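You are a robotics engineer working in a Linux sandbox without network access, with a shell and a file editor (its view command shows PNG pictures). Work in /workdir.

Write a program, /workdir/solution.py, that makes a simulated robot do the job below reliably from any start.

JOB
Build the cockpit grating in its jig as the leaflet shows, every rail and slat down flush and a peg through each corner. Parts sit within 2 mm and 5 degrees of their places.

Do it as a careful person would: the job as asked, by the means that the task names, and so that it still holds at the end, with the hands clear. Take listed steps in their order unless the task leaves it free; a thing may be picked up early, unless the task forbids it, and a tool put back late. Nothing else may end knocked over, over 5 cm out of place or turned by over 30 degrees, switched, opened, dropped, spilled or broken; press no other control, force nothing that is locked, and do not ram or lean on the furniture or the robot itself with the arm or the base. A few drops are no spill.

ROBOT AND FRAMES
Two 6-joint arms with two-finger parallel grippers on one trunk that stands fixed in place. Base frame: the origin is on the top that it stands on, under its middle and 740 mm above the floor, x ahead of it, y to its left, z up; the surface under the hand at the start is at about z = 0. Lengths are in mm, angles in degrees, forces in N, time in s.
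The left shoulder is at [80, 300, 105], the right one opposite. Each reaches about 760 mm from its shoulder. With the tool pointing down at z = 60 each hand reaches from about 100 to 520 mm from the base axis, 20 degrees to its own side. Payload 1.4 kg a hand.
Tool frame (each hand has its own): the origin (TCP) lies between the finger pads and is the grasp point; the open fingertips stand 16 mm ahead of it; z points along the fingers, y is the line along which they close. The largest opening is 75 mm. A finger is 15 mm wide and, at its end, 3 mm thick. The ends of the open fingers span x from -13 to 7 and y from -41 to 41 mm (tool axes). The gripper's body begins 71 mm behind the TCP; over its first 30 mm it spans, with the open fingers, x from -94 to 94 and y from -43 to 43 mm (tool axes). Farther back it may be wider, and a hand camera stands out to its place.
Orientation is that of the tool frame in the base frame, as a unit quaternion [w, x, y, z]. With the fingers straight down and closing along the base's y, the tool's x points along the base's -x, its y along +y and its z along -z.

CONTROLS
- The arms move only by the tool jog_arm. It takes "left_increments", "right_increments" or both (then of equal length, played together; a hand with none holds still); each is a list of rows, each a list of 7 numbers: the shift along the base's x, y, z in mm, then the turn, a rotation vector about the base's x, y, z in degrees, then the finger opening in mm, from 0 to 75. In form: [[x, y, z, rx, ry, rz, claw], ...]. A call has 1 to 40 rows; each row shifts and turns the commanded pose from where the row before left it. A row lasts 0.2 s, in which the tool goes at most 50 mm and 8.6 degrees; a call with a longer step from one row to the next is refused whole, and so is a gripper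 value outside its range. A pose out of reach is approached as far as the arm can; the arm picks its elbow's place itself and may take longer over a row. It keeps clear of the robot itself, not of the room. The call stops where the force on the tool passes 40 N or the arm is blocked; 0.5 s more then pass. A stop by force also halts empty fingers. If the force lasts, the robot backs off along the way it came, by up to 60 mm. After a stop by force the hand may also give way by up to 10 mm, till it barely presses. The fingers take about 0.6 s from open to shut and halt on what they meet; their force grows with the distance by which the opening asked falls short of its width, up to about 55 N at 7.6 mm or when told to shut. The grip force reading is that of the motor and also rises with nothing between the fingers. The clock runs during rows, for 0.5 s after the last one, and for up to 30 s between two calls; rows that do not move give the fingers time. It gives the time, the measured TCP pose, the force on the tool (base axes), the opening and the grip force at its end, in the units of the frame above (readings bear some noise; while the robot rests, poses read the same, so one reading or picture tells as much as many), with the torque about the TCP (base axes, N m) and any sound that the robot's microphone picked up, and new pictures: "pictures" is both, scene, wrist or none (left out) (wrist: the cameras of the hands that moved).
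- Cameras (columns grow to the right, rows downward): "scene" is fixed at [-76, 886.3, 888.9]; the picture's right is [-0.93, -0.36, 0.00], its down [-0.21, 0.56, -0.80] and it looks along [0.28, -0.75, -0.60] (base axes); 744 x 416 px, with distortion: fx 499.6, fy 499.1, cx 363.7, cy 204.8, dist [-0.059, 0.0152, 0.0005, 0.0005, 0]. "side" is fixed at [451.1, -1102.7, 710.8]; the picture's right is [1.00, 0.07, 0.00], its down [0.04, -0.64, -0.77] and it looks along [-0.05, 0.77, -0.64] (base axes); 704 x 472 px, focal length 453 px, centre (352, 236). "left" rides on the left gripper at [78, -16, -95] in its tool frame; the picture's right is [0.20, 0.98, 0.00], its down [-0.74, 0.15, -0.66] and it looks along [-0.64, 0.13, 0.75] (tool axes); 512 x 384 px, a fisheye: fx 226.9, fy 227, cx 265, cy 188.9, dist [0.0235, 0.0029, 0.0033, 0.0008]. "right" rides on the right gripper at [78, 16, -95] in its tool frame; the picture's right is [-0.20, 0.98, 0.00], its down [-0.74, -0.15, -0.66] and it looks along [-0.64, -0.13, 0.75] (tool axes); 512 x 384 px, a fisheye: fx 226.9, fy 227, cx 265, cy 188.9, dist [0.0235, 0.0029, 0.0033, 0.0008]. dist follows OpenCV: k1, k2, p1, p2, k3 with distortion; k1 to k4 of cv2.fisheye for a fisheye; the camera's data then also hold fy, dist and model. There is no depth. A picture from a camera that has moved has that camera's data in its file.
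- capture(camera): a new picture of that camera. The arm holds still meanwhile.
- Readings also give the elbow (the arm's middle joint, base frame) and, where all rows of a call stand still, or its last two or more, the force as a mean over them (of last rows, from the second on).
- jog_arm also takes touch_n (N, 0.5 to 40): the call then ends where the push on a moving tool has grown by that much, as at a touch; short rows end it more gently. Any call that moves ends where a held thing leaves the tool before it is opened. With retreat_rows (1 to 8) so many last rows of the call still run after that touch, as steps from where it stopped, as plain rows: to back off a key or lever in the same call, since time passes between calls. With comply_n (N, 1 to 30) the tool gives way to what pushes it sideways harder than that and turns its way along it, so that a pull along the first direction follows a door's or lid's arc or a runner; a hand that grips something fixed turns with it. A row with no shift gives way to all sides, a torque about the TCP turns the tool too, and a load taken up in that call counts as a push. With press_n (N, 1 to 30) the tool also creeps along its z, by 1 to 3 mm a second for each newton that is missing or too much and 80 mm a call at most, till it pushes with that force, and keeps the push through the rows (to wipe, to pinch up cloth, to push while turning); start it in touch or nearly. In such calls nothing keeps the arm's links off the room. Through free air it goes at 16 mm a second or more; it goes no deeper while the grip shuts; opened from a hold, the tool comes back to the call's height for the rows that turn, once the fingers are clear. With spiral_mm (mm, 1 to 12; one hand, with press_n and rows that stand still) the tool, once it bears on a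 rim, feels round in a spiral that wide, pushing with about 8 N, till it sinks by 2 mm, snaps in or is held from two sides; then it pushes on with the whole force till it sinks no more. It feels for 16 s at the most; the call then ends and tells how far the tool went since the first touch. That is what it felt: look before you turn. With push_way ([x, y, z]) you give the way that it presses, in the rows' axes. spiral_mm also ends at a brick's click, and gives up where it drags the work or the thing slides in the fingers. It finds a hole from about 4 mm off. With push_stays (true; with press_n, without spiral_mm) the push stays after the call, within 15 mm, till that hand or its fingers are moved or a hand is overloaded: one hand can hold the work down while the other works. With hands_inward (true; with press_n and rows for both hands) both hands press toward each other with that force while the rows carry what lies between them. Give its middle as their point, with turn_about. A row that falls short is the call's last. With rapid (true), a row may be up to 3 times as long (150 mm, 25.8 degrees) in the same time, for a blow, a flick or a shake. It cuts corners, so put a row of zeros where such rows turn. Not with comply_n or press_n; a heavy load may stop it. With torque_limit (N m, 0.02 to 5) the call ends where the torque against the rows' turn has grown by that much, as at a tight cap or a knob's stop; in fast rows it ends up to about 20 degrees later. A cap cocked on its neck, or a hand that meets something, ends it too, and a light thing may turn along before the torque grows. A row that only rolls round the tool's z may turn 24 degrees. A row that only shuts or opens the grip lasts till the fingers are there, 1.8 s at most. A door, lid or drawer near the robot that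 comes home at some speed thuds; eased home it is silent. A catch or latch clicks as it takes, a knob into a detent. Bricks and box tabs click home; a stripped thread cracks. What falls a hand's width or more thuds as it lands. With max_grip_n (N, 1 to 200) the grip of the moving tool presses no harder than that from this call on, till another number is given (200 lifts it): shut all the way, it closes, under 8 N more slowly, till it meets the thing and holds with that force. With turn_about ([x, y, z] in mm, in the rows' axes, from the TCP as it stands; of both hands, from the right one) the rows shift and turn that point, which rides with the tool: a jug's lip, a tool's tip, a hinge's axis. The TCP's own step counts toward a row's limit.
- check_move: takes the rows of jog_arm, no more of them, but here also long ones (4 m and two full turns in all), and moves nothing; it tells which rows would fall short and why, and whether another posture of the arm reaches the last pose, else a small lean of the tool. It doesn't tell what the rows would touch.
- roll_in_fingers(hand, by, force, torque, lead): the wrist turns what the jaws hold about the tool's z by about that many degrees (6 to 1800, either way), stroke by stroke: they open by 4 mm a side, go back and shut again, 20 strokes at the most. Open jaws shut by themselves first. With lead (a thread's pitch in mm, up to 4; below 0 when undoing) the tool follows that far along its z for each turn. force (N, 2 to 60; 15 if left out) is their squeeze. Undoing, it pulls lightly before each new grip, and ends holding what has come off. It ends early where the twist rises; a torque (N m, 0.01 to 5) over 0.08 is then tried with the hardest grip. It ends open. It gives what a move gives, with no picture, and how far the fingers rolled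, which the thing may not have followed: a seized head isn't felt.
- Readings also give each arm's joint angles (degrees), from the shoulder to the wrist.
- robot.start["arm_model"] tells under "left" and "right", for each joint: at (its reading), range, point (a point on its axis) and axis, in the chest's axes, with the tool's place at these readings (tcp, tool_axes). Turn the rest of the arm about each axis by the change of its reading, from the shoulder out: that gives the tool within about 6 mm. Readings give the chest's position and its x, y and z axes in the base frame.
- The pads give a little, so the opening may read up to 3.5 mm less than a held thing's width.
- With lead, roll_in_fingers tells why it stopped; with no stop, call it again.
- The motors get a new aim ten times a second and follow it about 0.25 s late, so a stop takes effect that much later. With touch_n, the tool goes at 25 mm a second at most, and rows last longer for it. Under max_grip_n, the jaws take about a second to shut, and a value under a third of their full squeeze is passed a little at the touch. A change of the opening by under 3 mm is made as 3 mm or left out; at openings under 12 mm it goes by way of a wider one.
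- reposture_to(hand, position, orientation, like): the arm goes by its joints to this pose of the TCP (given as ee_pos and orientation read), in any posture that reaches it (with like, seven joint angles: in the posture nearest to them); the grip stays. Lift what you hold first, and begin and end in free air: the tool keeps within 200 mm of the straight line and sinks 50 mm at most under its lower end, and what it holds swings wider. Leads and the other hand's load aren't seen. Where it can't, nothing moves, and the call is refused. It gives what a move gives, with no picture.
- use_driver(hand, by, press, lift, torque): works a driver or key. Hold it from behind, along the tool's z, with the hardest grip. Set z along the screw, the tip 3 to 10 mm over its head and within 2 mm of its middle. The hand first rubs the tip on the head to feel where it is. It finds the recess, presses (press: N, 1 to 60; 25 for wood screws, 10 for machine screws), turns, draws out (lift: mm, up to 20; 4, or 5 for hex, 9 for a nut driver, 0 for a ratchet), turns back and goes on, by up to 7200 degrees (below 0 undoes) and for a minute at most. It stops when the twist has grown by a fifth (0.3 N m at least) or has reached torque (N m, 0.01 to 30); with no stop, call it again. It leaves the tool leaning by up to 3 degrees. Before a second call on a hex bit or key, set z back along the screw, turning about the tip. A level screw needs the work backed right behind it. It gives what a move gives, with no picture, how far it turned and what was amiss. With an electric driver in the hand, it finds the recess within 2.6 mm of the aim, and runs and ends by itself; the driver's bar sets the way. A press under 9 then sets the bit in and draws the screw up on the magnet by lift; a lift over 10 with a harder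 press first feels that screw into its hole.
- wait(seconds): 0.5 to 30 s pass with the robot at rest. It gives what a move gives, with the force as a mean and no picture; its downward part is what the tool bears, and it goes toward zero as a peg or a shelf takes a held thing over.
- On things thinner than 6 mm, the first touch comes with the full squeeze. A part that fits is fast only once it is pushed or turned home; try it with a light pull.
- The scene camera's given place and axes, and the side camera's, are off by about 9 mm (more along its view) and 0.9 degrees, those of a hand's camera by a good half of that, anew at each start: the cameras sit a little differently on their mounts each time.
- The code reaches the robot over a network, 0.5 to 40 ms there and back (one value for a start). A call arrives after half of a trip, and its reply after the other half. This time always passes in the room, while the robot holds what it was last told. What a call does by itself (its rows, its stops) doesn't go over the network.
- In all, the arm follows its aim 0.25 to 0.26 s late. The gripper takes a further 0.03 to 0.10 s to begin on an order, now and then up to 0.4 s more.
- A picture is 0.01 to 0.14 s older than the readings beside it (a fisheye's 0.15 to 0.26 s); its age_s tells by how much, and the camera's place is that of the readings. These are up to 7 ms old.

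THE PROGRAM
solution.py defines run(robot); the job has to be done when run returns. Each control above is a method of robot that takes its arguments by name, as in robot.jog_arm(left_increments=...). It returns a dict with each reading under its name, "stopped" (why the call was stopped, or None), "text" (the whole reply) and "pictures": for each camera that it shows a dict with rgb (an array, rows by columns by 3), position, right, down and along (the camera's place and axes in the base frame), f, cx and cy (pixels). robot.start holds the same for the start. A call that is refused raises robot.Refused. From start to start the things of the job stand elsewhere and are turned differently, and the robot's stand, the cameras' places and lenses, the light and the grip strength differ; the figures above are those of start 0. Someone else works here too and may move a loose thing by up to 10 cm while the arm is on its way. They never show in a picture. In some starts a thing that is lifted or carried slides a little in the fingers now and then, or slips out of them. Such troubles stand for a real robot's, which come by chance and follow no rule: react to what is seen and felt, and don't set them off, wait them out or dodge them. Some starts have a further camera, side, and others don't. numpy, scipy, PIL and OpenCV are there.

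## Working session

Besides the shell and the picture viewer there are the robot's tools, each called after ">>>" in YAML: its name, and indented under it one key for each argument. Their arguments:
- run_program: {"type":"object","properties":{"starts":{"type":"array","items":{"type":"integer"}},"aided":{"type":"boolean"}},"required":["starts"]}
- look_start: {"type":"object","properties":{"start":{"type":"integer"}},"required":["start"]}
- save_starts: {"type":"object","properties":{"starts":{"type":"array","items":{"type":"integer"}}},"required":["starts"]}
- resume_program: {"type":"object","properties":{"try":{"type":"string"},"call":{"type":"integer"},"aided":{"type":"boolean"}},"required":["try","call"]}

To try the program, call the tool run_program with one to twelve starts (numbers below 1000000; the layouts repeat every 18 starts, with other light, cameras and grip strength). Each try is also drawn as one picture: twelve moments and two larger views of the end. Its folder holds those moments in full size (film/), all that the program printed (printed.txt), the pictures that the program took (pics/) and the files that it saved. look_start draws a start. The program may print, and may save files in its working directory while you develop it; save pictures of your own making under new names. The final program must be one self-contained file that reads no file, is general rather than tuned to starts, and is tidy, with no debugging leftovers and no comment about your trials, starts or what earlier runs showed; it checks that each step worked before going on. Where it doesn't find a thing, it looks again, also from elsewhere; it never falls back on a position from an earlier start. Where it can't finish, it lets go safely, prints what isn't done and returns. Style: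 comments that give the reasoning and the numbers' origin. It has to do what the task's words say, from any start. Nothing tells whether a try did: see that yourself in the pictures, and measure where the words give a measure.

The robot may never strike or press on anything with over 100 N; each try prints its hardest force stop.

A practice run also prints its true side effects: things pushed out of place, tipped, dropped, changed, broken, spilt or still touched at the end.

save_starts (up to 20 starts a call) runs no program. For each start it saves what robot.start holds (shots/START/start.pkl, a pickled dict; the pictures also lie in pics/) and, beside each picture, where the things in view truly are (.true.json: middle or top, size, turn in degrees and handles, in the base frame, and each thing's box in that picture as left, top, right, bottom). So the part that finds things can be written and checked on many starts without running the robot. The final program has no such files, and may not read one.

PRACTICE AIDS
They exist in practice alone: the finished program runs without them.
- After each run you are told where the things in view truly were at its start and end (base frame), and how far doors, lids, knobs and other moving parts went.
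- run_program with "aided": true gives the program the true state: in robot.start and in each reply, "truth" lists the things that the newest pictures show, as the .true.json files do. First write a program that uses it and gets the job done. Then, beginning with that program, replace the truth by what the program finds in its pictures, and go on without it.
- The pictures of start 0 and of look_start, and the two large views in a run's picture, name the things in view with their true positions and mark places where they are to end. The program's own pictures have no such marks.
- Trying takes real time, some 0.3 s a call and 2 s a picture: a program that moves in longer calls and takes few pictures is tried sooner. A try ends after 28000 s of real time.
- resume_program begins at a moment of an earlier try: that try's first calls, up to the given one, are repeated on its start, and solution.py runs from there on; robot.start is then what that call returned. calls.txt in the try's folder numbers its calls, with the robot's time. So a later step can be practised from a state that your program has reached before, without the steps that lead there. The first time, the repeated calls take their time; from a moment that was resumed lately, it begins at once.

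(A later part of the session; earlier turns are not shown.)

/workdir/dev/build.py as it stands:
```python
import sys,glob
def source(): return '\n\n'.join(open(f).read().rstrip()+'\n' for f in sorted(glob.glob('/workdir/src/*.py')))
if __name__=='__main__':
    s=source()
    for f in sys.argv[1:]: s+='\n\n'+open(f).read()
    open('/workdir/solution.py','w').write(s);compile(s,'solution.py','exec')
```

```bash
cd /workdir && ls && ls src dev && wc -l src/*.py
```

```text
dev
pics
runs
shots
solution.py
src
start0
dev:
a.png
b.png
ba4.pkl
base0.py
boot0.pkl
boot_0.pkl
boot_1.pkl
boot_10.pkl
boot_12.pkl
boot_13.pkl
boot_14.pkl
boot_15.pkl
boot_16.pkl
boot_17.pkl
boot_2.pkl
boot_3.pkl
boot_4.pkl
boot_5.pkl
boot_6.pkl
boot_7.pkl
boot_8.pkl
boot_9.pkl
build.py
col.py
h.py
kin.py
layouts.png
layouts.py
lib.py
mock.py
mockrun
mont.py
o.py
plib.py
rl.py
s.py
t1.py
t10.py
t11.py
t12.py
t13.py
t14.py
t15.py
t16.py
t17.py
t18.py
t19.py
t2.py
t20.py
t21.py
t22.py
t23.py
t24.py
t25.py
t26.py
t27.py
t28.py
t29.py
t3.py
t30.py
t31.py
t32.py
t33.py
t34.py
t35.py
t36.py
t37.py
t38.py
t39.py
t4.py
t40.py
t41.py
t42.py
t43.py
t44.py
t45.py
t5.py
t6.py
t7.py
t8.py
t9.py
top.py
trace.py
up.py
v.sh
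vis0.py
vis1.py
w.py
world_0.pkl
world_1.pkl
world_10.pkl
world_12.pkl
world_13.pkl
world_14.pkl
world_15.pkl
world_16.pkl
world_17.pkl
world_2.pkl
world_3.pkl
world_4.pkl
world_5.pkl
world_6.pkl
world_7.pkl
world_8.pkl
world_9.pkl
x1.py
x2.py
x3.py
x4.py
x5.py
x6.py
x7.py
x8.py
x9.py
x_base.py
y1.py
y2.py
z.py

src:
10_frames.py
20_shapes.py
30_vision.py
40_scene.py
45_search.py
50_arm.py
55_room.py
60_plan.py
65_fitting.py
70_job.py
   241 src/10_frames.py
   245 src/20_shapes.py
   359 src/30_vision.py
   162 src/40_scene.py
   271 src/45_search.py
   172 src/50_arm.py
   149 src/55_room.py
   280 src/60_plan.py
    74 src/65_fitting.py
   484 src/70_job.py
  2437 total
```

```bash
cd /workdir && cat src/70_job.py
```

```text
# ---------------------------------------------------------------- the job

HOVER = 55.0                       # over a grip or a seat: the highest thing, a seated peg, stands 46 mm high
OUTWARD = {"left": 1, "right": -1}


def parked(hand):
    """Folded and turned away from the other arm's work."""
    return np.array([80 * OUTWARD[hand], -10, 10, -10, 0, 0]) * DEG


class Job:
    """Does one step at a time, always the one that the scene as last seen calls for."""

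    def __init__(self, robot):
        self.robot, self.scene = robot, Scene()
        self.arms = {hand: Arm(robot, self.scene.calibrations[hand]) for hand in HANDS}
        self.planner = Planner(self.scene)
        # Places where something went missing or couldn't be made out.
        self.leads = []
        # The trip under way, and the tool pose at which its part was taken.
        self.trip, self.origin = None, None
        self.active, self.goal = None, None
        self.surveys, self.setbacks, self.setbacks_checked = 0, 0, 0
        # Whether the bench was surveyed since a part went missing, and the grating checked since it was last touched.
        self.searched, self.checked = False, True
        self.proud = []
        self.finger_pictures = {hand: [robot.start["pictures"][hand]["rgb"]] for hand in HANDS}

    # ------------------------------------------------------------ moving

    def rise(self, arm):
        """Go straight up till fingers and load are above all that stands on the bench."""
        points = apply(arm.hold, arm.load.thing.box) if arm.load else TIP[None]
        height = HOVER + 5 - apply(arm.tool, points)[:, 2].min()
        if height > 8:
            start = arm.tool
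            arm.follow([arm.joints(arm.raised(start, share * height)) for share in (0.2, 0.4, 0.7, 1)], 14)

    def travel(self, arm, goal, claw=None):
        if self.active not in (None, arm):
            self.park(self.active)
        self.active, self.goal = arm, arm.calibration.tool(goal)
        self.rise(arm)
        arm.drift = np.eye(4)
        opening = arm.opening if claw is None else max(claw, arm.opening)
        arm.follow(Room(self.scene).route(arm, goal, opening / 2, self.planner.rng), claw=claw)

    def hover(self, arm, tool, claw=None):
        """Go to a little above a tool pose."""
        try:
            self.travel(arm, arm.calibration.joints(arm.raised(tool, HOVER)), claw)
        finally:
            self.goal = tool

    def park(self, arm):
        self.travel(arm, parked(arm.hand))
        self.active = None

    # ------------------------------------------------------------ looking

    def look(self, arm, slack=1.0, tries=1):
        """Learn from a picture. Parts that should be plain to see but aren't are given up, to be sought anew."""
        view = arm.view()
        if not (self.scene.observe(view, arm.load, tries, slack) or self.scene.observe(view, arm.load, 4, 3 * slack)):
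            view.reset()
        arm.drift = view.T @ inverse(arm.calibration.camera(arm.q, arm.way))
        for thing in self.scene.of_kind(*SEATS):
            if thing.seat is None and view.lacks(thing):
                self.lose(thing)
        return view

    def lose(self, thing):
        if thing in self.scene.things:
            self.scene.remove(thing)
        self.leads.append(thing.centre)
        self.searched = False

    def look_round(self, place, count, tries=1):
        """Views of a place from one side after another."""
        for hand, q in self.planner.viewpoints(place, count):
            self.travel(self.arms[hand], q, claw=0)
            yield self.look(self.arms[hand], tries=tries)

    def look_before_acting(self, arm):
        self.look(arm)
        if self.leads:
            raise Mishap("something has been moved")

    def learn_fingers(self, arm):
        """Tie the camera to the fingers, once pictures against different backgrounds show both tips."""
        pictures = self.finger_pictures[arm.hand]
        arm.grip(75)
        view = arm.view()
        pictures.append(view.rgb)
        tips = find_fingertips(pictures, view.lens, arm.calibration.mount(), arm.opening) if len(pictures) > 2 else None
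        if tips is not None:
            self.scene.learn_mount(arm.hand, view.lens, tips, arm.opening)
            del self.finger_pictures[arm.hand]

    def sweep(self, arm):
        """Eight pictures straight down from 350 mm, round the arm's base; each survey takes them from other places."""
        views, out, offset = [], OUTWARD[arm.hand], (0, 15, -15)[self.surveys % 3]
        for side, turn in ((1, 85), (1, 40), (1, -5), (1, -50), (-1, -45), (-1, 0), (-1, 45), (-1, 90)):
            q = np.array([(turn + offset) * out, 10, -8, -6, 36 * side * out, -90 * side * out]) * DEG
            if self.scene.bench is None:
                arm.follow([q])
            else:
                self.travel(arm, q)
            if arm.hand in self.finger_pictures and len(views) >= 2:
                self.learn_fingers(arm)
            # Shut fingers hide far less.
            if arm.claw:
                arm.grip(0)
            views.append(arm.view())
        return views

    def first_survey(self):
        """Before anything is known, the arms move only high above the bench."""
        scene, views = self.scene, []
        for arm in self.arms.values():
            arm.follow([np.r_[arm.q[0], np.array([10, -8, -6]) * DEG, arm.q[4:]], parked(arm.hand)])
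        for arm in self.arms.values():
            views += self.sweep(arm)
            arm.follow([parked(arm.hand)])
        self.surveys += 1
        for view in views:
            view.reset()
        calibrate_on_jig(scene, views)
        if scene.jig:
            for view in sorted(views, key=lambda view: -view.sight_of(scene.jig)):
                scene.observe(view, tries=2)
            for view in views:
                view.reset()
            find_leaflet(scene, views)
            find_bench(scene, views)
            self.leads = find_parts(scene, views)
            # Each part, seen from several sides, improves the calibration far from the jig.
            for view in views:
                scene.observe(view)

    def survey(self):
        views = [view for arm in self.arms.values() for view in self.sweep(arm)]
        self.surveys, self.searched = self.surveys + 1, True
        for view in views:
            self.scene.observe(view, tries=2)
        if self.scene.absent(LEAFLET):
            find_leaflet(self.scene, views)
        self.leads = find_parts(self.scene, views, fallen=self.setbacks > 0)

    def inspect(self, place):
        """Look for absent parts round a place."""
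        views = []
        for view in self.look_round(place * [1, 1, 0], 3):
            views.append(view)
            if len(views) > 1:
                find_parts(self.scene, views, fallen=len(views) > 2)
                if not any(map(self.scene.absent, SEATS)):
                    break

    # ------------------------------------------------------------ handling

    def fetch(self, trip):
        arm, thing = self.arms[trip.hand], trip.thing

        def goal():
            return thing.T @ trip.turn @ trip.grip

        def opening():
            costs, gaps = Room(self.scene, thing).rate(arm.hand, goal()[None], trip.width)
            if not np.isfinite(costs[0]):
                raise Mishap("there is less room for the hand than it seemed")
            return trip.width + 2 * gaps[0]

        self.hover(arm, goal(), opening())
        # It may have been nudged since it was last seen.
        self.scene.loosen(thing, ON_THE_BENCH / 2)
        self.look_before_acting(arm)
        arm.glide(arm.raised(goal(), 26), 15, within=3)
        self.look_before_acting(arm)
        claw = opening()
        if claw != arm.claw:
            arm.grip(claw)
        # The fingers' gap is what the hand may be off by as it passes the part's top.
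        arm.glide(arm.raised(goal(), 20), 8, within=(claw - trip.width) / 5)
        arm.glide(goal(), 7, within=2, corrections=2)
        if arm.miss(goal()) > 5:
            raise Mishap("the fingers were held up")
        arm.grip(0)
        # The pads give by up to 3.5 mm.
        if not -4 < arm.opening - trip.width < 3:
            arm.grip(claw)
            self.lose(thing)
            raise Mishap("the grip missed")
        # The squeeze has centred the part and squared it with the pads.
        planned = inverse(trip.grip)
        twist = twist_between(planned, inverse(arm.tool) @ thing.T @ trip.turn, TIP) * [0, 1, 0, 1, 0, 1]
        self.scene.remove(thing)
        self.trip, self.origin = trip, arm.tool
        arm.load = Load(thing, arm.calibration.mount(), motion(twist, TIP) @ planned, trip.width)
        self.rise(arm)
        self.look(arm)

    def deliver(self, arm):
        """Take the load to its seat or a step nearer; failing that to any free spot, crooked as it may be held."""
        planner, trip = self.planner, self.trip._replace(shun=(*self.leads, *self.trip.shun))
        choice = planner.destination(arm, trip, 2 if trip.seats else 8)
        if not choice:
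            places, values, _ = planner.onward(Room(self.scene), arm.load.thing.kind, 900, False)
            seats = len(planner.open_seats(arm.load.thing.kind))
            trip = trip._replace(places=places[seats:], values=np.minimum(values[seats:], 50), seats=[])
            choice = (planner.destination(arm, trip, 8)
                      or planner.destination(arm, trip._replace(lean=trip.lean @ trip.grip @ arm.hold), 15))
        if not choice:
            self.put_back(arm)
        elif choice.seat is None:
            self.set_down(arm, choice.place, choice.gap)
        else:
            self.put_in(arm, *choice)

    def put_back(self, arm):
        self.planner.failures.append((arm.hand, self.origin))
        self.set_down(arm, self.origin @ arm.hold, 4)

    def bring(self, arm, place):
        self.hover(arm, place @ inverse(arm.hold))
        self.look(arm)

    def let_go(self, arm, gap, T, doubt):
        """Open the fingers on a part that then rests about at T, and look at it from above."""
        thing, width = arm.load.thing, arm.load.width
        arm.load, thing.T = None, T
        self.scene.add(thing, doubt)
        arm.relax()
        arm.grip(width + 2 * gap)
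        if abs(arm.tool[2, 1]) > 0.5:
            # One finger lies under the part.
            arm.glide(arm.tool @ shift(z=-30), 8)
        self.rise(arm)
        return self.look(arm)

    def set_down(self, arm, place, gap):
        known, thing = len(self.leads), arm.load.thing
        self.bring(arm, place)
        if len(self.leads) > known:
            raise Mishap("something has been moved")
        tool = place @ inverse(arm.hold)
        arm.glide(arm.raised(tool, 8), 14, within=3)
        arm.work([(shift(z=-1) @ tool, apply(tool, TIP), (0, 0, force), 3) for force in (0, -1.5)])
        self.let_go(arm, gap, shift(*((arm.tool @ arm.hold)[:2, 3] - place[:2, 3])) @ place, ON_THE_BENCH)
        # What was let go at a slant has fallen some way or other.
        if abs(place[2, 2]) < 0.999 and thing in self.scene.things:
            self.lose(thing)

    # ------------------------------------------------------------ seating

    def misfit(self, thing, number):
        """By how much a part's corners, or the ends of a peg's axis, are off their places in a seat."""
        points = thing.box * [0, 0, 1] if thing.kind == PEG else thing.box
        seats = SEATS[thing.kind][number] @ GRIPS[thing.kind].turns
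        offsets = apply(inverse(self.scene.jig.T) @ thing.T, points) - apply(seats, points)
        return offsets[np.abs(offsets).sum((1, 2)).argmin()]

    def mirrors(self, arm, place):
        """The signs with which there is room for the fitting, those first that suit the grip and the arm's reach."""
        kind, room, costs = arm.load.thing.kind, Room(self.scene), {}
        # A short rail has a wall only on its inner side till it is nearly down.
        for mirror in itertools.product((1, -1), (-1,) if kind == SHORT_RAIL else (1, -1)):
            tools = np.array([place @ offset for offset, _, _ in fitting_steps(kind, *mirror)]) @ inverse(arm.hold)
            q = arm.calibration.joints(tools)
            head = np.nan_to_num(room.headroom(arm.hand, q, tools, arm.opening / 2)).min()
            # With the low end on the grip's side, the press has less leverage to pivot the part in the fingers.
            leverage = mirror[1] < 0 if kind == PEG else mirror[0] * apply(inverse(arm.hold), TIP)[0] > 0
            spare = arm.calibration.spare(q).min()
            if head > -2 and spare > -DEG:
                costs[mirror] = 2 * ramp(spare, 10 * DEG, 0) + 3 * ramp(head, 10, 0) + leverage
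        return sorted(costs, key=costs.get)

    @staticmethod
    def run_steps(arm, place, steps):
        arm.work([(place @ offset @ inverse(arm.hold), (place @ offset)[:3, 3], place[:3, :3] @ force, rows)
                  for offset, force, rows in steps])

    def work_in(self, arm, place, mirror):
        steps, thing = fitting_steps(arm.load.thing.kind, *mirror), arm.load.thing
        # The tilted part's low corner hangs below its middle.
        touch = steps[0][0]
        dip = -(thing.box @ touch[:3, :3].T)[:, 2].min()
        arm.glide(arm.raised(place @ touch @ inverse(arm.hold), dip + 10), 12, within=2.5)
        self.look(arm)
        if mirror not in self.mirrors(arm, place):
            return
        arm.glide(arm.raised(place @ touch @ inverse(arm.hold), dip + 3), 6, within=1.3)
        self.run_steps(arm, place, [(touch, np.zeros(3), 3), *steps])
        for angle in np.arange(1, 6) * 0.8 * np.pi if thing.kind == PEG else ():
            if 5 < (inverse(place) @ arm.tool @ arm.hold)[2, 3] < HALF + 5:
                self.run_steps(arm, place, as_steps(peck(angle)))

    def put_in(self, arm, place, gap, number):
        thing, seat = arm.load.thing, inverse(self.scene.jig.T) @ place
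        seat[2, 3] += BOARD_TOP - apply(seat, thing.box)[:, 2].min()
        self.bring(arm, self.scene.jig.T @ seat)
        self.checked = False
        for mirror in (self.mirrors(arm, self.scene.jig.T @ seat) * 3)[:3]:
            self.work_in(arm, self.scene.jig.T @ seat, mirror)
            # Under strain the joints' play puts the hand some millimetres off its readings.
            self.look(arm, slack=6)
            # A bar with one end on an edge has its middle at least 3.2 mm up. The fingertips
            # may meet the rail before a peg is quite down.
            x, y, z = self.misfit(thing, number).mean(0)
            if np.hypot(x, y) < 9 and z < (6.5 if thing.kind == PEG else 2.6):
                view = self.let_go(arm, gap, self.scene.jig.T @ seat, spread(0.7, [1, 1, 2]))
                if not self.accept(thing, number, [view]):
                    self.review({thing: number})
                return
            arm.relax()
            arm.drift = np.eye(4)
            self.rise(arm)
        # It is to be set down and gripped afresh.
        self.trip.values[:len(self.trip.seats)] = np.inf
        self.setbacks += 0.5
        raise Mishap("the part doesn't go in")

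    def accept(self, thing, number, views):
        """Count a part as seated if it is seen flush; the jig's play is then all that it can be off by."""
        offsets = self.misfit(thing, number)
        shares, counts = np.array([view.agreement(thing) for view in views]).reshape(-1, 2).T
        seen = thing in self.scene.things and shares @ counts / (counts.sum() + 3) > 0.4
        if not (seen and np.abs(offsets[:, :2]).max() < 3 and offsets[:, 2].max() < 1.8):
            return False
        seats = self.scene.jig.T @ SEATS[thing.kind][number] @ GRIPS[thing.kind].turns
        thing.T, thing.seat = seats[np.abs((seats - thing.T) * [50, 50, 50, 1]).sum((1, 2)).argmin()], number
        self.scene.tie(thing, self.scene.jig, spread([0.05, 0.05, 0.15], [0.3, 0.3, 0.1]))
        return True

    def review(self, seats):
        """Measure these parts in their seats afresh and press home what stands proud. Returns those that still do."""
        for pressing in (False, True, True):
            for thing, number in seats.items():
                if pressing:
                    self.press(thing, number)
                if thing in self.scene.things:
                    self.scene.loosen(thing, spread([0.7, 0.7, 0.2], [0.4, 0.4, 2.5]))
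            middle = np.mean([thing.centre for thing in seats], axis=0)
            views = list(self.look_round(middle, 2 + (len(seats) > 4), tries=3))
            seats = {thing: number for thing, number in seats.items()
                     if not self.accept(thing, number, views) and thing in self.scene.things}
            if not seats:
                break
        return list(seats)

    def press(self, thing, number):
        """Press on a peg, or on the full wood near a bar's higher end, with the shut fingers."""
        if np.abs(self.misfit(thing, number)[:, :2]).max() > 5:
            return
        tops = np.array([[0, 0, 0], [0, 0, PEG_LENGTH]] if thing.kind == PEG
                        else [[x * 1.5 * PITCH, 10 - thing.shape.hi[1], BAR_HEIGHT] for x in (-1, 1)])
        top = max(apply(thing.T, tops), key=lambda point: point[2])
        for hand in sorted(HANDS, key=lambda hand: np.linalg.norm(top - ARM_BASE[hand])):
            tools = self.planner.hook_poses(Room(self.scene), hand, top[None] + [0, 0, 5])
            if tools is not None:
                arm = self.arms[hand]
                self.hover(arm, tools[0], claw=0)
                self.look(arm)
                arm.glide(tools[0], 10, within=1.5)
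                arm.work([(shift(z=-5) @ tools[0], top, (0, 0, force), 4) for force in (0, -12, -12, 0)])
                return

    def check_grating(self):
        """Work on one part can lift another. What stays up is taken out again, unless later parts lie on it."""
        seated = [thing for thing in self.scene.things if thing.seat is not None]
        self.proud = self.review({thing: thing.seat for thing in seated}) if seated else []
        self.checked = True
        for thing in self.proud:
            if thing.kind == max((other.kind for other in seated), key=list(SEATS).index):
                thing.seat = None

    # ------------------------------------------------------------ the whole

    def swing(self, push):
        """Hook a bar with the shut fingers and draw one end of it round, so that it can be gripped."""
        arm, thing = self.arms[push.hand], push.thing
        self.hover(arm, thing.T @ push.tools[0], claw=0)
        self.look_before_acting(arm)
        arm.glide(arm.raised(thing.T @ push.tools[0], 22), 12, within=3)
        self.look_before_acting(arm)
        tools = thing.T @ push.tools
        arm.glide(arm.raised(tools[0], 5), 7, within=2.5)
        thing.T = push.end
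        self.lose(thing)
        # Pressing harder than 2 N rolls the bar over.
        arm.work([(T, apply(T, TIP), (0, 0, -1.0), 4) for T in tools])
        arm.glide(arm.raised(blend(tools[-1], tools[-2], 0.5), 12), 8)

    def unseated(self, *kinds):
        return [thing for thing in self.scene.of_kind(*kinds) if thing.seat is None]

    def plans(self, kind):
        """Ways to bring one part of this kind nearer to its seat, the plainest first; None for those that fail."""
        planner, things = self.planner, self.unseated(kind)
        # What lies loose on the jig is in the way of all else.
        for thing in filter(self.scene.on_jig, self.unseated(*SEATS)):
            yield planner.trip([thing], seating=thing.kind == kind) or planner.righting([thing])
        if things:
            yield planner.trip(things) or planner.righting(things)
            yield planner.trip(things, 12 * DEG, seating=False) or planner.righting(things, 12 * DEG)
            yield planner.push(things) if kind != PEG else None
            yield planner.clearing(things)
            yield planner.trip(things, 22 * DEG, seating=False)

    def advance(self, kind):
        plan = next(filter(None, self.plans(kind)), None)
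        if isinstance(plan, Trip):
            self.fetch(plan)
        elif plan:
            self.swing(plan)
        else:
            # No way is left: the parts may be other than they seemed.
            self.setbacks += 1
            for thing in self.unseated(kind):
                self.lose(thing)
            self.searched = False

    def step(self):
        """Do what is next. False when all is done or nothing more can be."""
        absent = any(map(self.scene.absent, SEATS))
        kind = next(filter(self.planner.open_seats, SEATS), None)
        if not self.scene.jig:
            self.first_survey()
            return self.surveys < 3 or self.scene.jig
        if self.active and self.active.load:
            self.deliver(self.active)
        elif self.leads:
            place = self.leads.pop()
            if absent:
                self.inspect(place)
        elif self.setbacks > 6:
            return False
        elif absent and not self.searched:
            self.survey()
        elif not self.checked and (not kind or self.setbacks > self.setbacks_checked):
            self.setbacks_checked = self.setbacks
            self.check_grating()
        elif kind:
            self.advance(kind)
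        else:
            return False
        return True

    def recover(self):
        """After a mishap: note a dropped part, back off from a stop, and keep the next plan from repeating the move."""
        arm = self.active
        if arm and arm.load and arm.opening < arm.load.width - 5:
            arm.load.thing.T = arm.tool @ arm.hold
            self.lose(arm.load.thing)
            arm.load = None
        elif arm and not self.leads:
            self.planner.failures.append((arm.hand, self.goal))
        if arm:
            with contextlib.suppress(Mishap):
                arm.back_off()

    def attempt(self, action, *arguments):
        try:
            return action(*arguments)
        except (Mishap, self.robot.Refused):
            self.recover()
            return True

    def run(self):
        # The job takes about 50 steps when nothing goes wrong.
        for _ in range(200):
            if not self.attempt(self.step):
                break
        for _ in range(4):
            if self.active:
                self.attempt(self.put_back if self.active.load else self.park, self.active)
        left = [f"{len(self.planner.open_seats(kind))} x {kind} to fit" for kind in SEATS if self.planner.open_seats(kind)]
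        left += [f"a {thing.kind} isn't seen to be flush" for thing in self.proud if thing.seat is not None]
        print("Not done: " + ", ".join(left) if left else "The grating is built.")


def run(robot):
    Job(robot).run()
```

```bash
cd /workdir && python dev/build.py dev/trace.py && cat dev/mock.py | head -150 && cat dev/t17.py
```

```text
"""Offline stand-in for the robot: kinematics with friction, crude grasping, ray-cast pictures. Only for catching logic errors."""
import sys,os,pickle,numpy as np,cv2,json,time
sys.path.insert(0,'/workdir/dev')
import layouts
G={}
exec(compile(open('/workdir/solution.py').read(),'solution.py','exec'),G)
globals().update({k:v for k,v in G.items() if not k.startswith('__')})
from scipy.spatial.transform import Rotation as Rot
class Mock:
    class Refused(Exception): pass
    def __init__(s,n,seed=0,aided=False):
        s.rng=rng=np.random.default_rng(seed+n);s.st=pickle.load(open(f'/workdir/shots/{n%18}/start.pkl','rb'));s.aided=aided
        th,s.bench=pickle.load(open(f'/workdir/dev/world_{n%18}.pkl','rb'));s.things=[Thing(k,T) for k,T in th]
        if n==7: s.things.append(Thing(PEG,shift(740,-413)))
        for t in s.things:
            if t.kind==LEAFLET: t.T=pose(rot_z(heading(t.T)),t.T[:3,3]*[1,1,0])@LEAFLET_LEAN
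        s.cal={h:Calibration(h) for h in HANDS}
        for c in s.cal.values(): c.values=Calibration.USUAL+rng.normal(size=27)*Calibration.SPREAD*.6
        s.q={h:read_joints(s.st,h) for h in HANDS};s.cmd={h:forward(h,s.q[h]) for h in HANDS};s.way={h:np.zeros(6) for h in HANDS}
        s.open={h:75. for h in HANDS};s.held={h:None for h in HANDS};s.t=0;s.calls=0;s.pics=0;s.warn=set();s.pin=None
        s.start=s.reply();s.start['pictures']=dict(s.st['pictures'])
        for h in HANDS: s.start['pictures'][h]=s.render(h)
    def tool(s,h): return s.cal[h].tool(s.q[h],s.way[h])
    def reply(s,text=''):
        o={'stopped':None,'text':text,'time_s':round(s.t,1),'pictures':{}}
        for h in HANDS:
            q=s.q[h];T=forward(h,q);x,y,z,w=Rot.from_matrix(T[:3,:3]).as_quat()
            a=q/DEG*READ_SIGN[h]+[0,0,90,90,90,0]
            o.update({h+'_ee_pos':list(T[:3,3].round(1)),h+'_orientation':list(np.round([w,x,y,z],3)),h+'_joint angles':list(np.insert(a,2,0).round(1)),
                      h+'_grip_width':round(s.open[h],1),h+'_contact_force':[0,0,0],h+'_mean force':[0,0,0],h+'_moment':[0,0,0],h+'_finger_force':50. if s.held[h] else 0.})
        if s.aided: o['truth']=[{'name':t.kind,'centre':list(t.centre.round()),'yaw':round(heading(t.T)/DEG),'tilt':0,'foot_top_z':[t.T[2,3],0]} for t in s.things if t.kind in (*BARS,PEG)]
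        return o
    def render(s,name):
        p=dict(s.st['pictures'][name]);lens=Lens(p);H,W=p['rgb'].shape[:2]
        T=s.cal[name].camera(s.q[name],s.way[name]) if name in HANDS else pose(np.array([p['right'],p['down'],p['along']]).T,p['position'])
        v,u=np.indices((H,W));rays=lens.rays(np.stack([u,v],-1).reshape(-1,2)+s.rng.uniform(-.3,.3,(H*W,2)))@T[:3,:3].T
        d,c,o=cast(s.things,T[:3,3],rays);im=PALETTE[c];at=T[:3,3]+rays*d[:,None]
        im[(o<0)&((at[:,:2]<s.bench.min(0)-8)|(at[:,:2]>s.bench.max(0)+8)).any(1)]=70;im=im.reshape(H,W,3).astype(np.float32)
        if name in HANDS: im[cv2.erode(gripper_mask(lens,s.cal[name].mount(),s.open[name],(H,W)).astype(np.uint8),np.ones((3,3)))>0]=30
        p['rgb']=(cv2.GaussianBlur(im,(0,0),.9)+s.rng.normal(size=im.shape)*1.5).clip(0,255).astype(np.uint8);s.pics+=1
        return p
    def capture(s,camera):
        s.calls+=1;return {'pictures':{camera:s.render(camera)},'text':'','stopped':None,**({'truth':s.reply()['truth']} if s.aided else {})}
    def wait(s,seconds): s.calls+=1;s.t+=seconds;return s.reply()
    def low(s,h,q):
        T=s.cal[h].tool(q,s.way[h]);pts=apply(T,[[0,s.open[h]/2+1,16],[0,-s.open[h]/2-1,16]]);d=pts[:,2].min()
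        jig=[t for t in s.things if t.kind==JIG][0]
        if s.held[h]:
            t,g=s.held[h];c=apply(T@g,t.middle);b=apply(T@g,t.shape.skin())[:,2].min()
            d=min(d,b-(BOARD_TOP if jig.distance(np.array([[*c[:2],5]]))[0]<0 else 0))
        elif s.open[h]<10:
            p=pts.mean(0)
            for t in s.things:
                if t.kind!=LEAFLET and t.distance(p[None])[0]<0: d=min(d,p[2]-t.T[2,3]-t.shape.hi[2])
        return d
    def jog_arm(s,left_increments=None,right_increments=None,pictures=None,**kw):
        s.calls+=1;text=''
        for h,rows in (('left',left_increments),('right',right_increments)):
            if rows is None: continue
            json.dumps(rows);assert 1<=len(rows)<=40
            for r in rows:
                if np.linalg.norm(r[:3])>50 or np.linalg.norm(r[3:6])>8.6 or not 0<=r[6]<=75: raise s.Refused(str(r))
            for r in rows:
                s.t+=.2;C=s.cmd[h]=pose(rot_about(np.array(r[3:6])*DEG)@s.cmd[h][:3,:3],s.cmd[h][:3,3]+r[:3])
                aim=solve_joints(h,C)
                if np.isnan(aim).any() or (aim<JOINT_MIN-.03).any() or (aim>JOINT_MAX+.03).any():
                    text='hand out of reach';print('MOCK out of reach',None if aim is None else aim/DEG);s.cmd[h]=forward(h,s.q[h]);break
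                f=np.array([.18,.65,.42,.3,.28,.25])*DEG*s.rng.uniform(.8,1.2,6);q=np.clip(s.q[h],aim-f,aim+f)
                if s.pin is not None: q=s.pin
                d=s.low(h,q)
                if d<0:
                    q2=solve_joints(h,shift(0,0,-d)@forward(h,q));q=q if np.isnan(q2).any() else q2
                s.way[h]=np.clip(s.way[h]+(q-s.q[h])/(.12*DEG),-1,1);s.q[h]=q;T=s.tool(h)
                if s.held[h]:
                    t,g=s.held[h];t.T=T@g
                    if r[6]>s.open[h]+1: s.held[h]=None;s.drop(t)
                if not s.held[h]:
                    for t in s.things:
                        if t.kind in (*BARS,PEG) and r[6]<s.open[h]:
                            w=t.shape.hi[1]*2;ys=np.linspace(-s.open[h]/2,s.open[h]/2,20)
                            if r[6]<w<s.open[h] and (t.distance(apply(T,np.c_[0*ys,ys,0*ys+12]))<2).any():
                                g=inverse(T)@t.T;c=apply(g,t.middle)
                                if t.kind!=PEG:
                                    y=g[:3,1]*np.sign(g[1,1]);at=c-g[:3,0]*(c@g[:3,0]);g=motion(np.r_[np.cross(y,[0,1,0]),0,0,0],at)@g
                                g[1,3]-=apply(g,t.middle)[1];s.held[h]=(t,g);s.open[h]=w-1.;break
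                    else: s.open[h]=r[6]
                for t in s.things:
                    if not(s.held[h] and s.held[h][0] is t):
                        pts=apply(T,[[x,y*(s.open[h]/2+th),z] for z,x0,x1,th in FINGER[1:] for x in (x0,x1) for y in (1,-1)]+[[78,0,-95]])
                        if t.distance(pts).min()<-1.5 and (s.calls,t.kind) not in s.warn: s.warn.add((s.calls,t.kind));print('MOCK hit',s.calls,h,t.kind,t.centre.round())
        s.t+=.5;o=s.reply(text)
        if pictures: o['pictures']={h:s.render(h) for h,r in (('left',left_increments),('right',right_increments)) if r}
        return o
    def drop(s,t):
        jig=[k for k in s.things if k.kind==JIG][0];c=t.centre
        z=BOARD_TOP if jig.distance(np.array([[*c[:2],5]]))[0]<0 else 0
        t.T=pose(rot_z(heading(t.T)),(*c[:2],z))
        if z and 'SEATS' in G:
            S=min([jig.T@T@pose(rot_z(a)) for T in G['SEATS'][t.kind] for a in (0,np.pi)],key=lambda S:np.abs(S-t.T)[:,3].sum()+np.abs(S-t.T).sum())
            if np.linalg.norm(S[:3,3]-t.T[:3,3])<4: t.T=S
if __name__=='__main__':
    os.makedirs('/workdir/dev/mockrun',exist_ok=True);os.chdir('/workdir/dev/mockrun');os.system('rm -f *')
    m=Mock(int(sys.argv[1]),aided='aided' in sys.argv);t=time.time();G['MOCK']=m
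    W=Arm.work
    def work(a,steps):
        # no walls here: land on the last pose
        T,p=steps[-1][:2]
        if not a.load:
            t=min([t for t in m.things if t.kind in BARS],key=lambda t:t.distance(apply(steps[0][0],TIP)[None])[0]);t.T=m.job._end
        m.pin=a.joints(T);W(a,steps);m.pin=None;a.aim=a.q.copy();m.cmd[a.hand]=forward(a.hand,a.q)
    Arm.work=work
    G['wrap'](Job,'swing',lambda j,p:setattr(j,'_end',p.end))
    G['run'](m);print('mock done: calls',m.calls,'pics',m.pics,'sim s',round(m.t),'real',round(time.time()-t))
exec(open('/workdir/dev/plib.py').read())
for n in map(int,sys.argv[1:]):
    scene,views=booted(n);t=time.time();LOG.clear()
    find_leaflet(scene,views);find_bench(scene,views);find_parts(scene,views)
    ok=[s[0] for k,s in LOG if s[0]>SURE];no=[(round(s[0],2),k.kind,k.centre[:2].round().tolist()) for k,s in LOG if 0<=s[0]<=SURE]
    print('start',n,'time',round(time.time()-t),'least',np.sort(ok)[:3],'margin',np.sort([s[0]-s[1] for k,s in LOG if s[0]>SURE and len(s)>1])[:2],'rejected',len(no),sorted(no)[-1:],'holes',np.array([-s[0] for k,s in LOG if s[0]<0]));compare(scene,n)
    pickle.dump(([(k.kind,k.T) for k in scene.things],scene.bench),open(f'/workdir/dev/world_{n}.pkl','wb'))
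```

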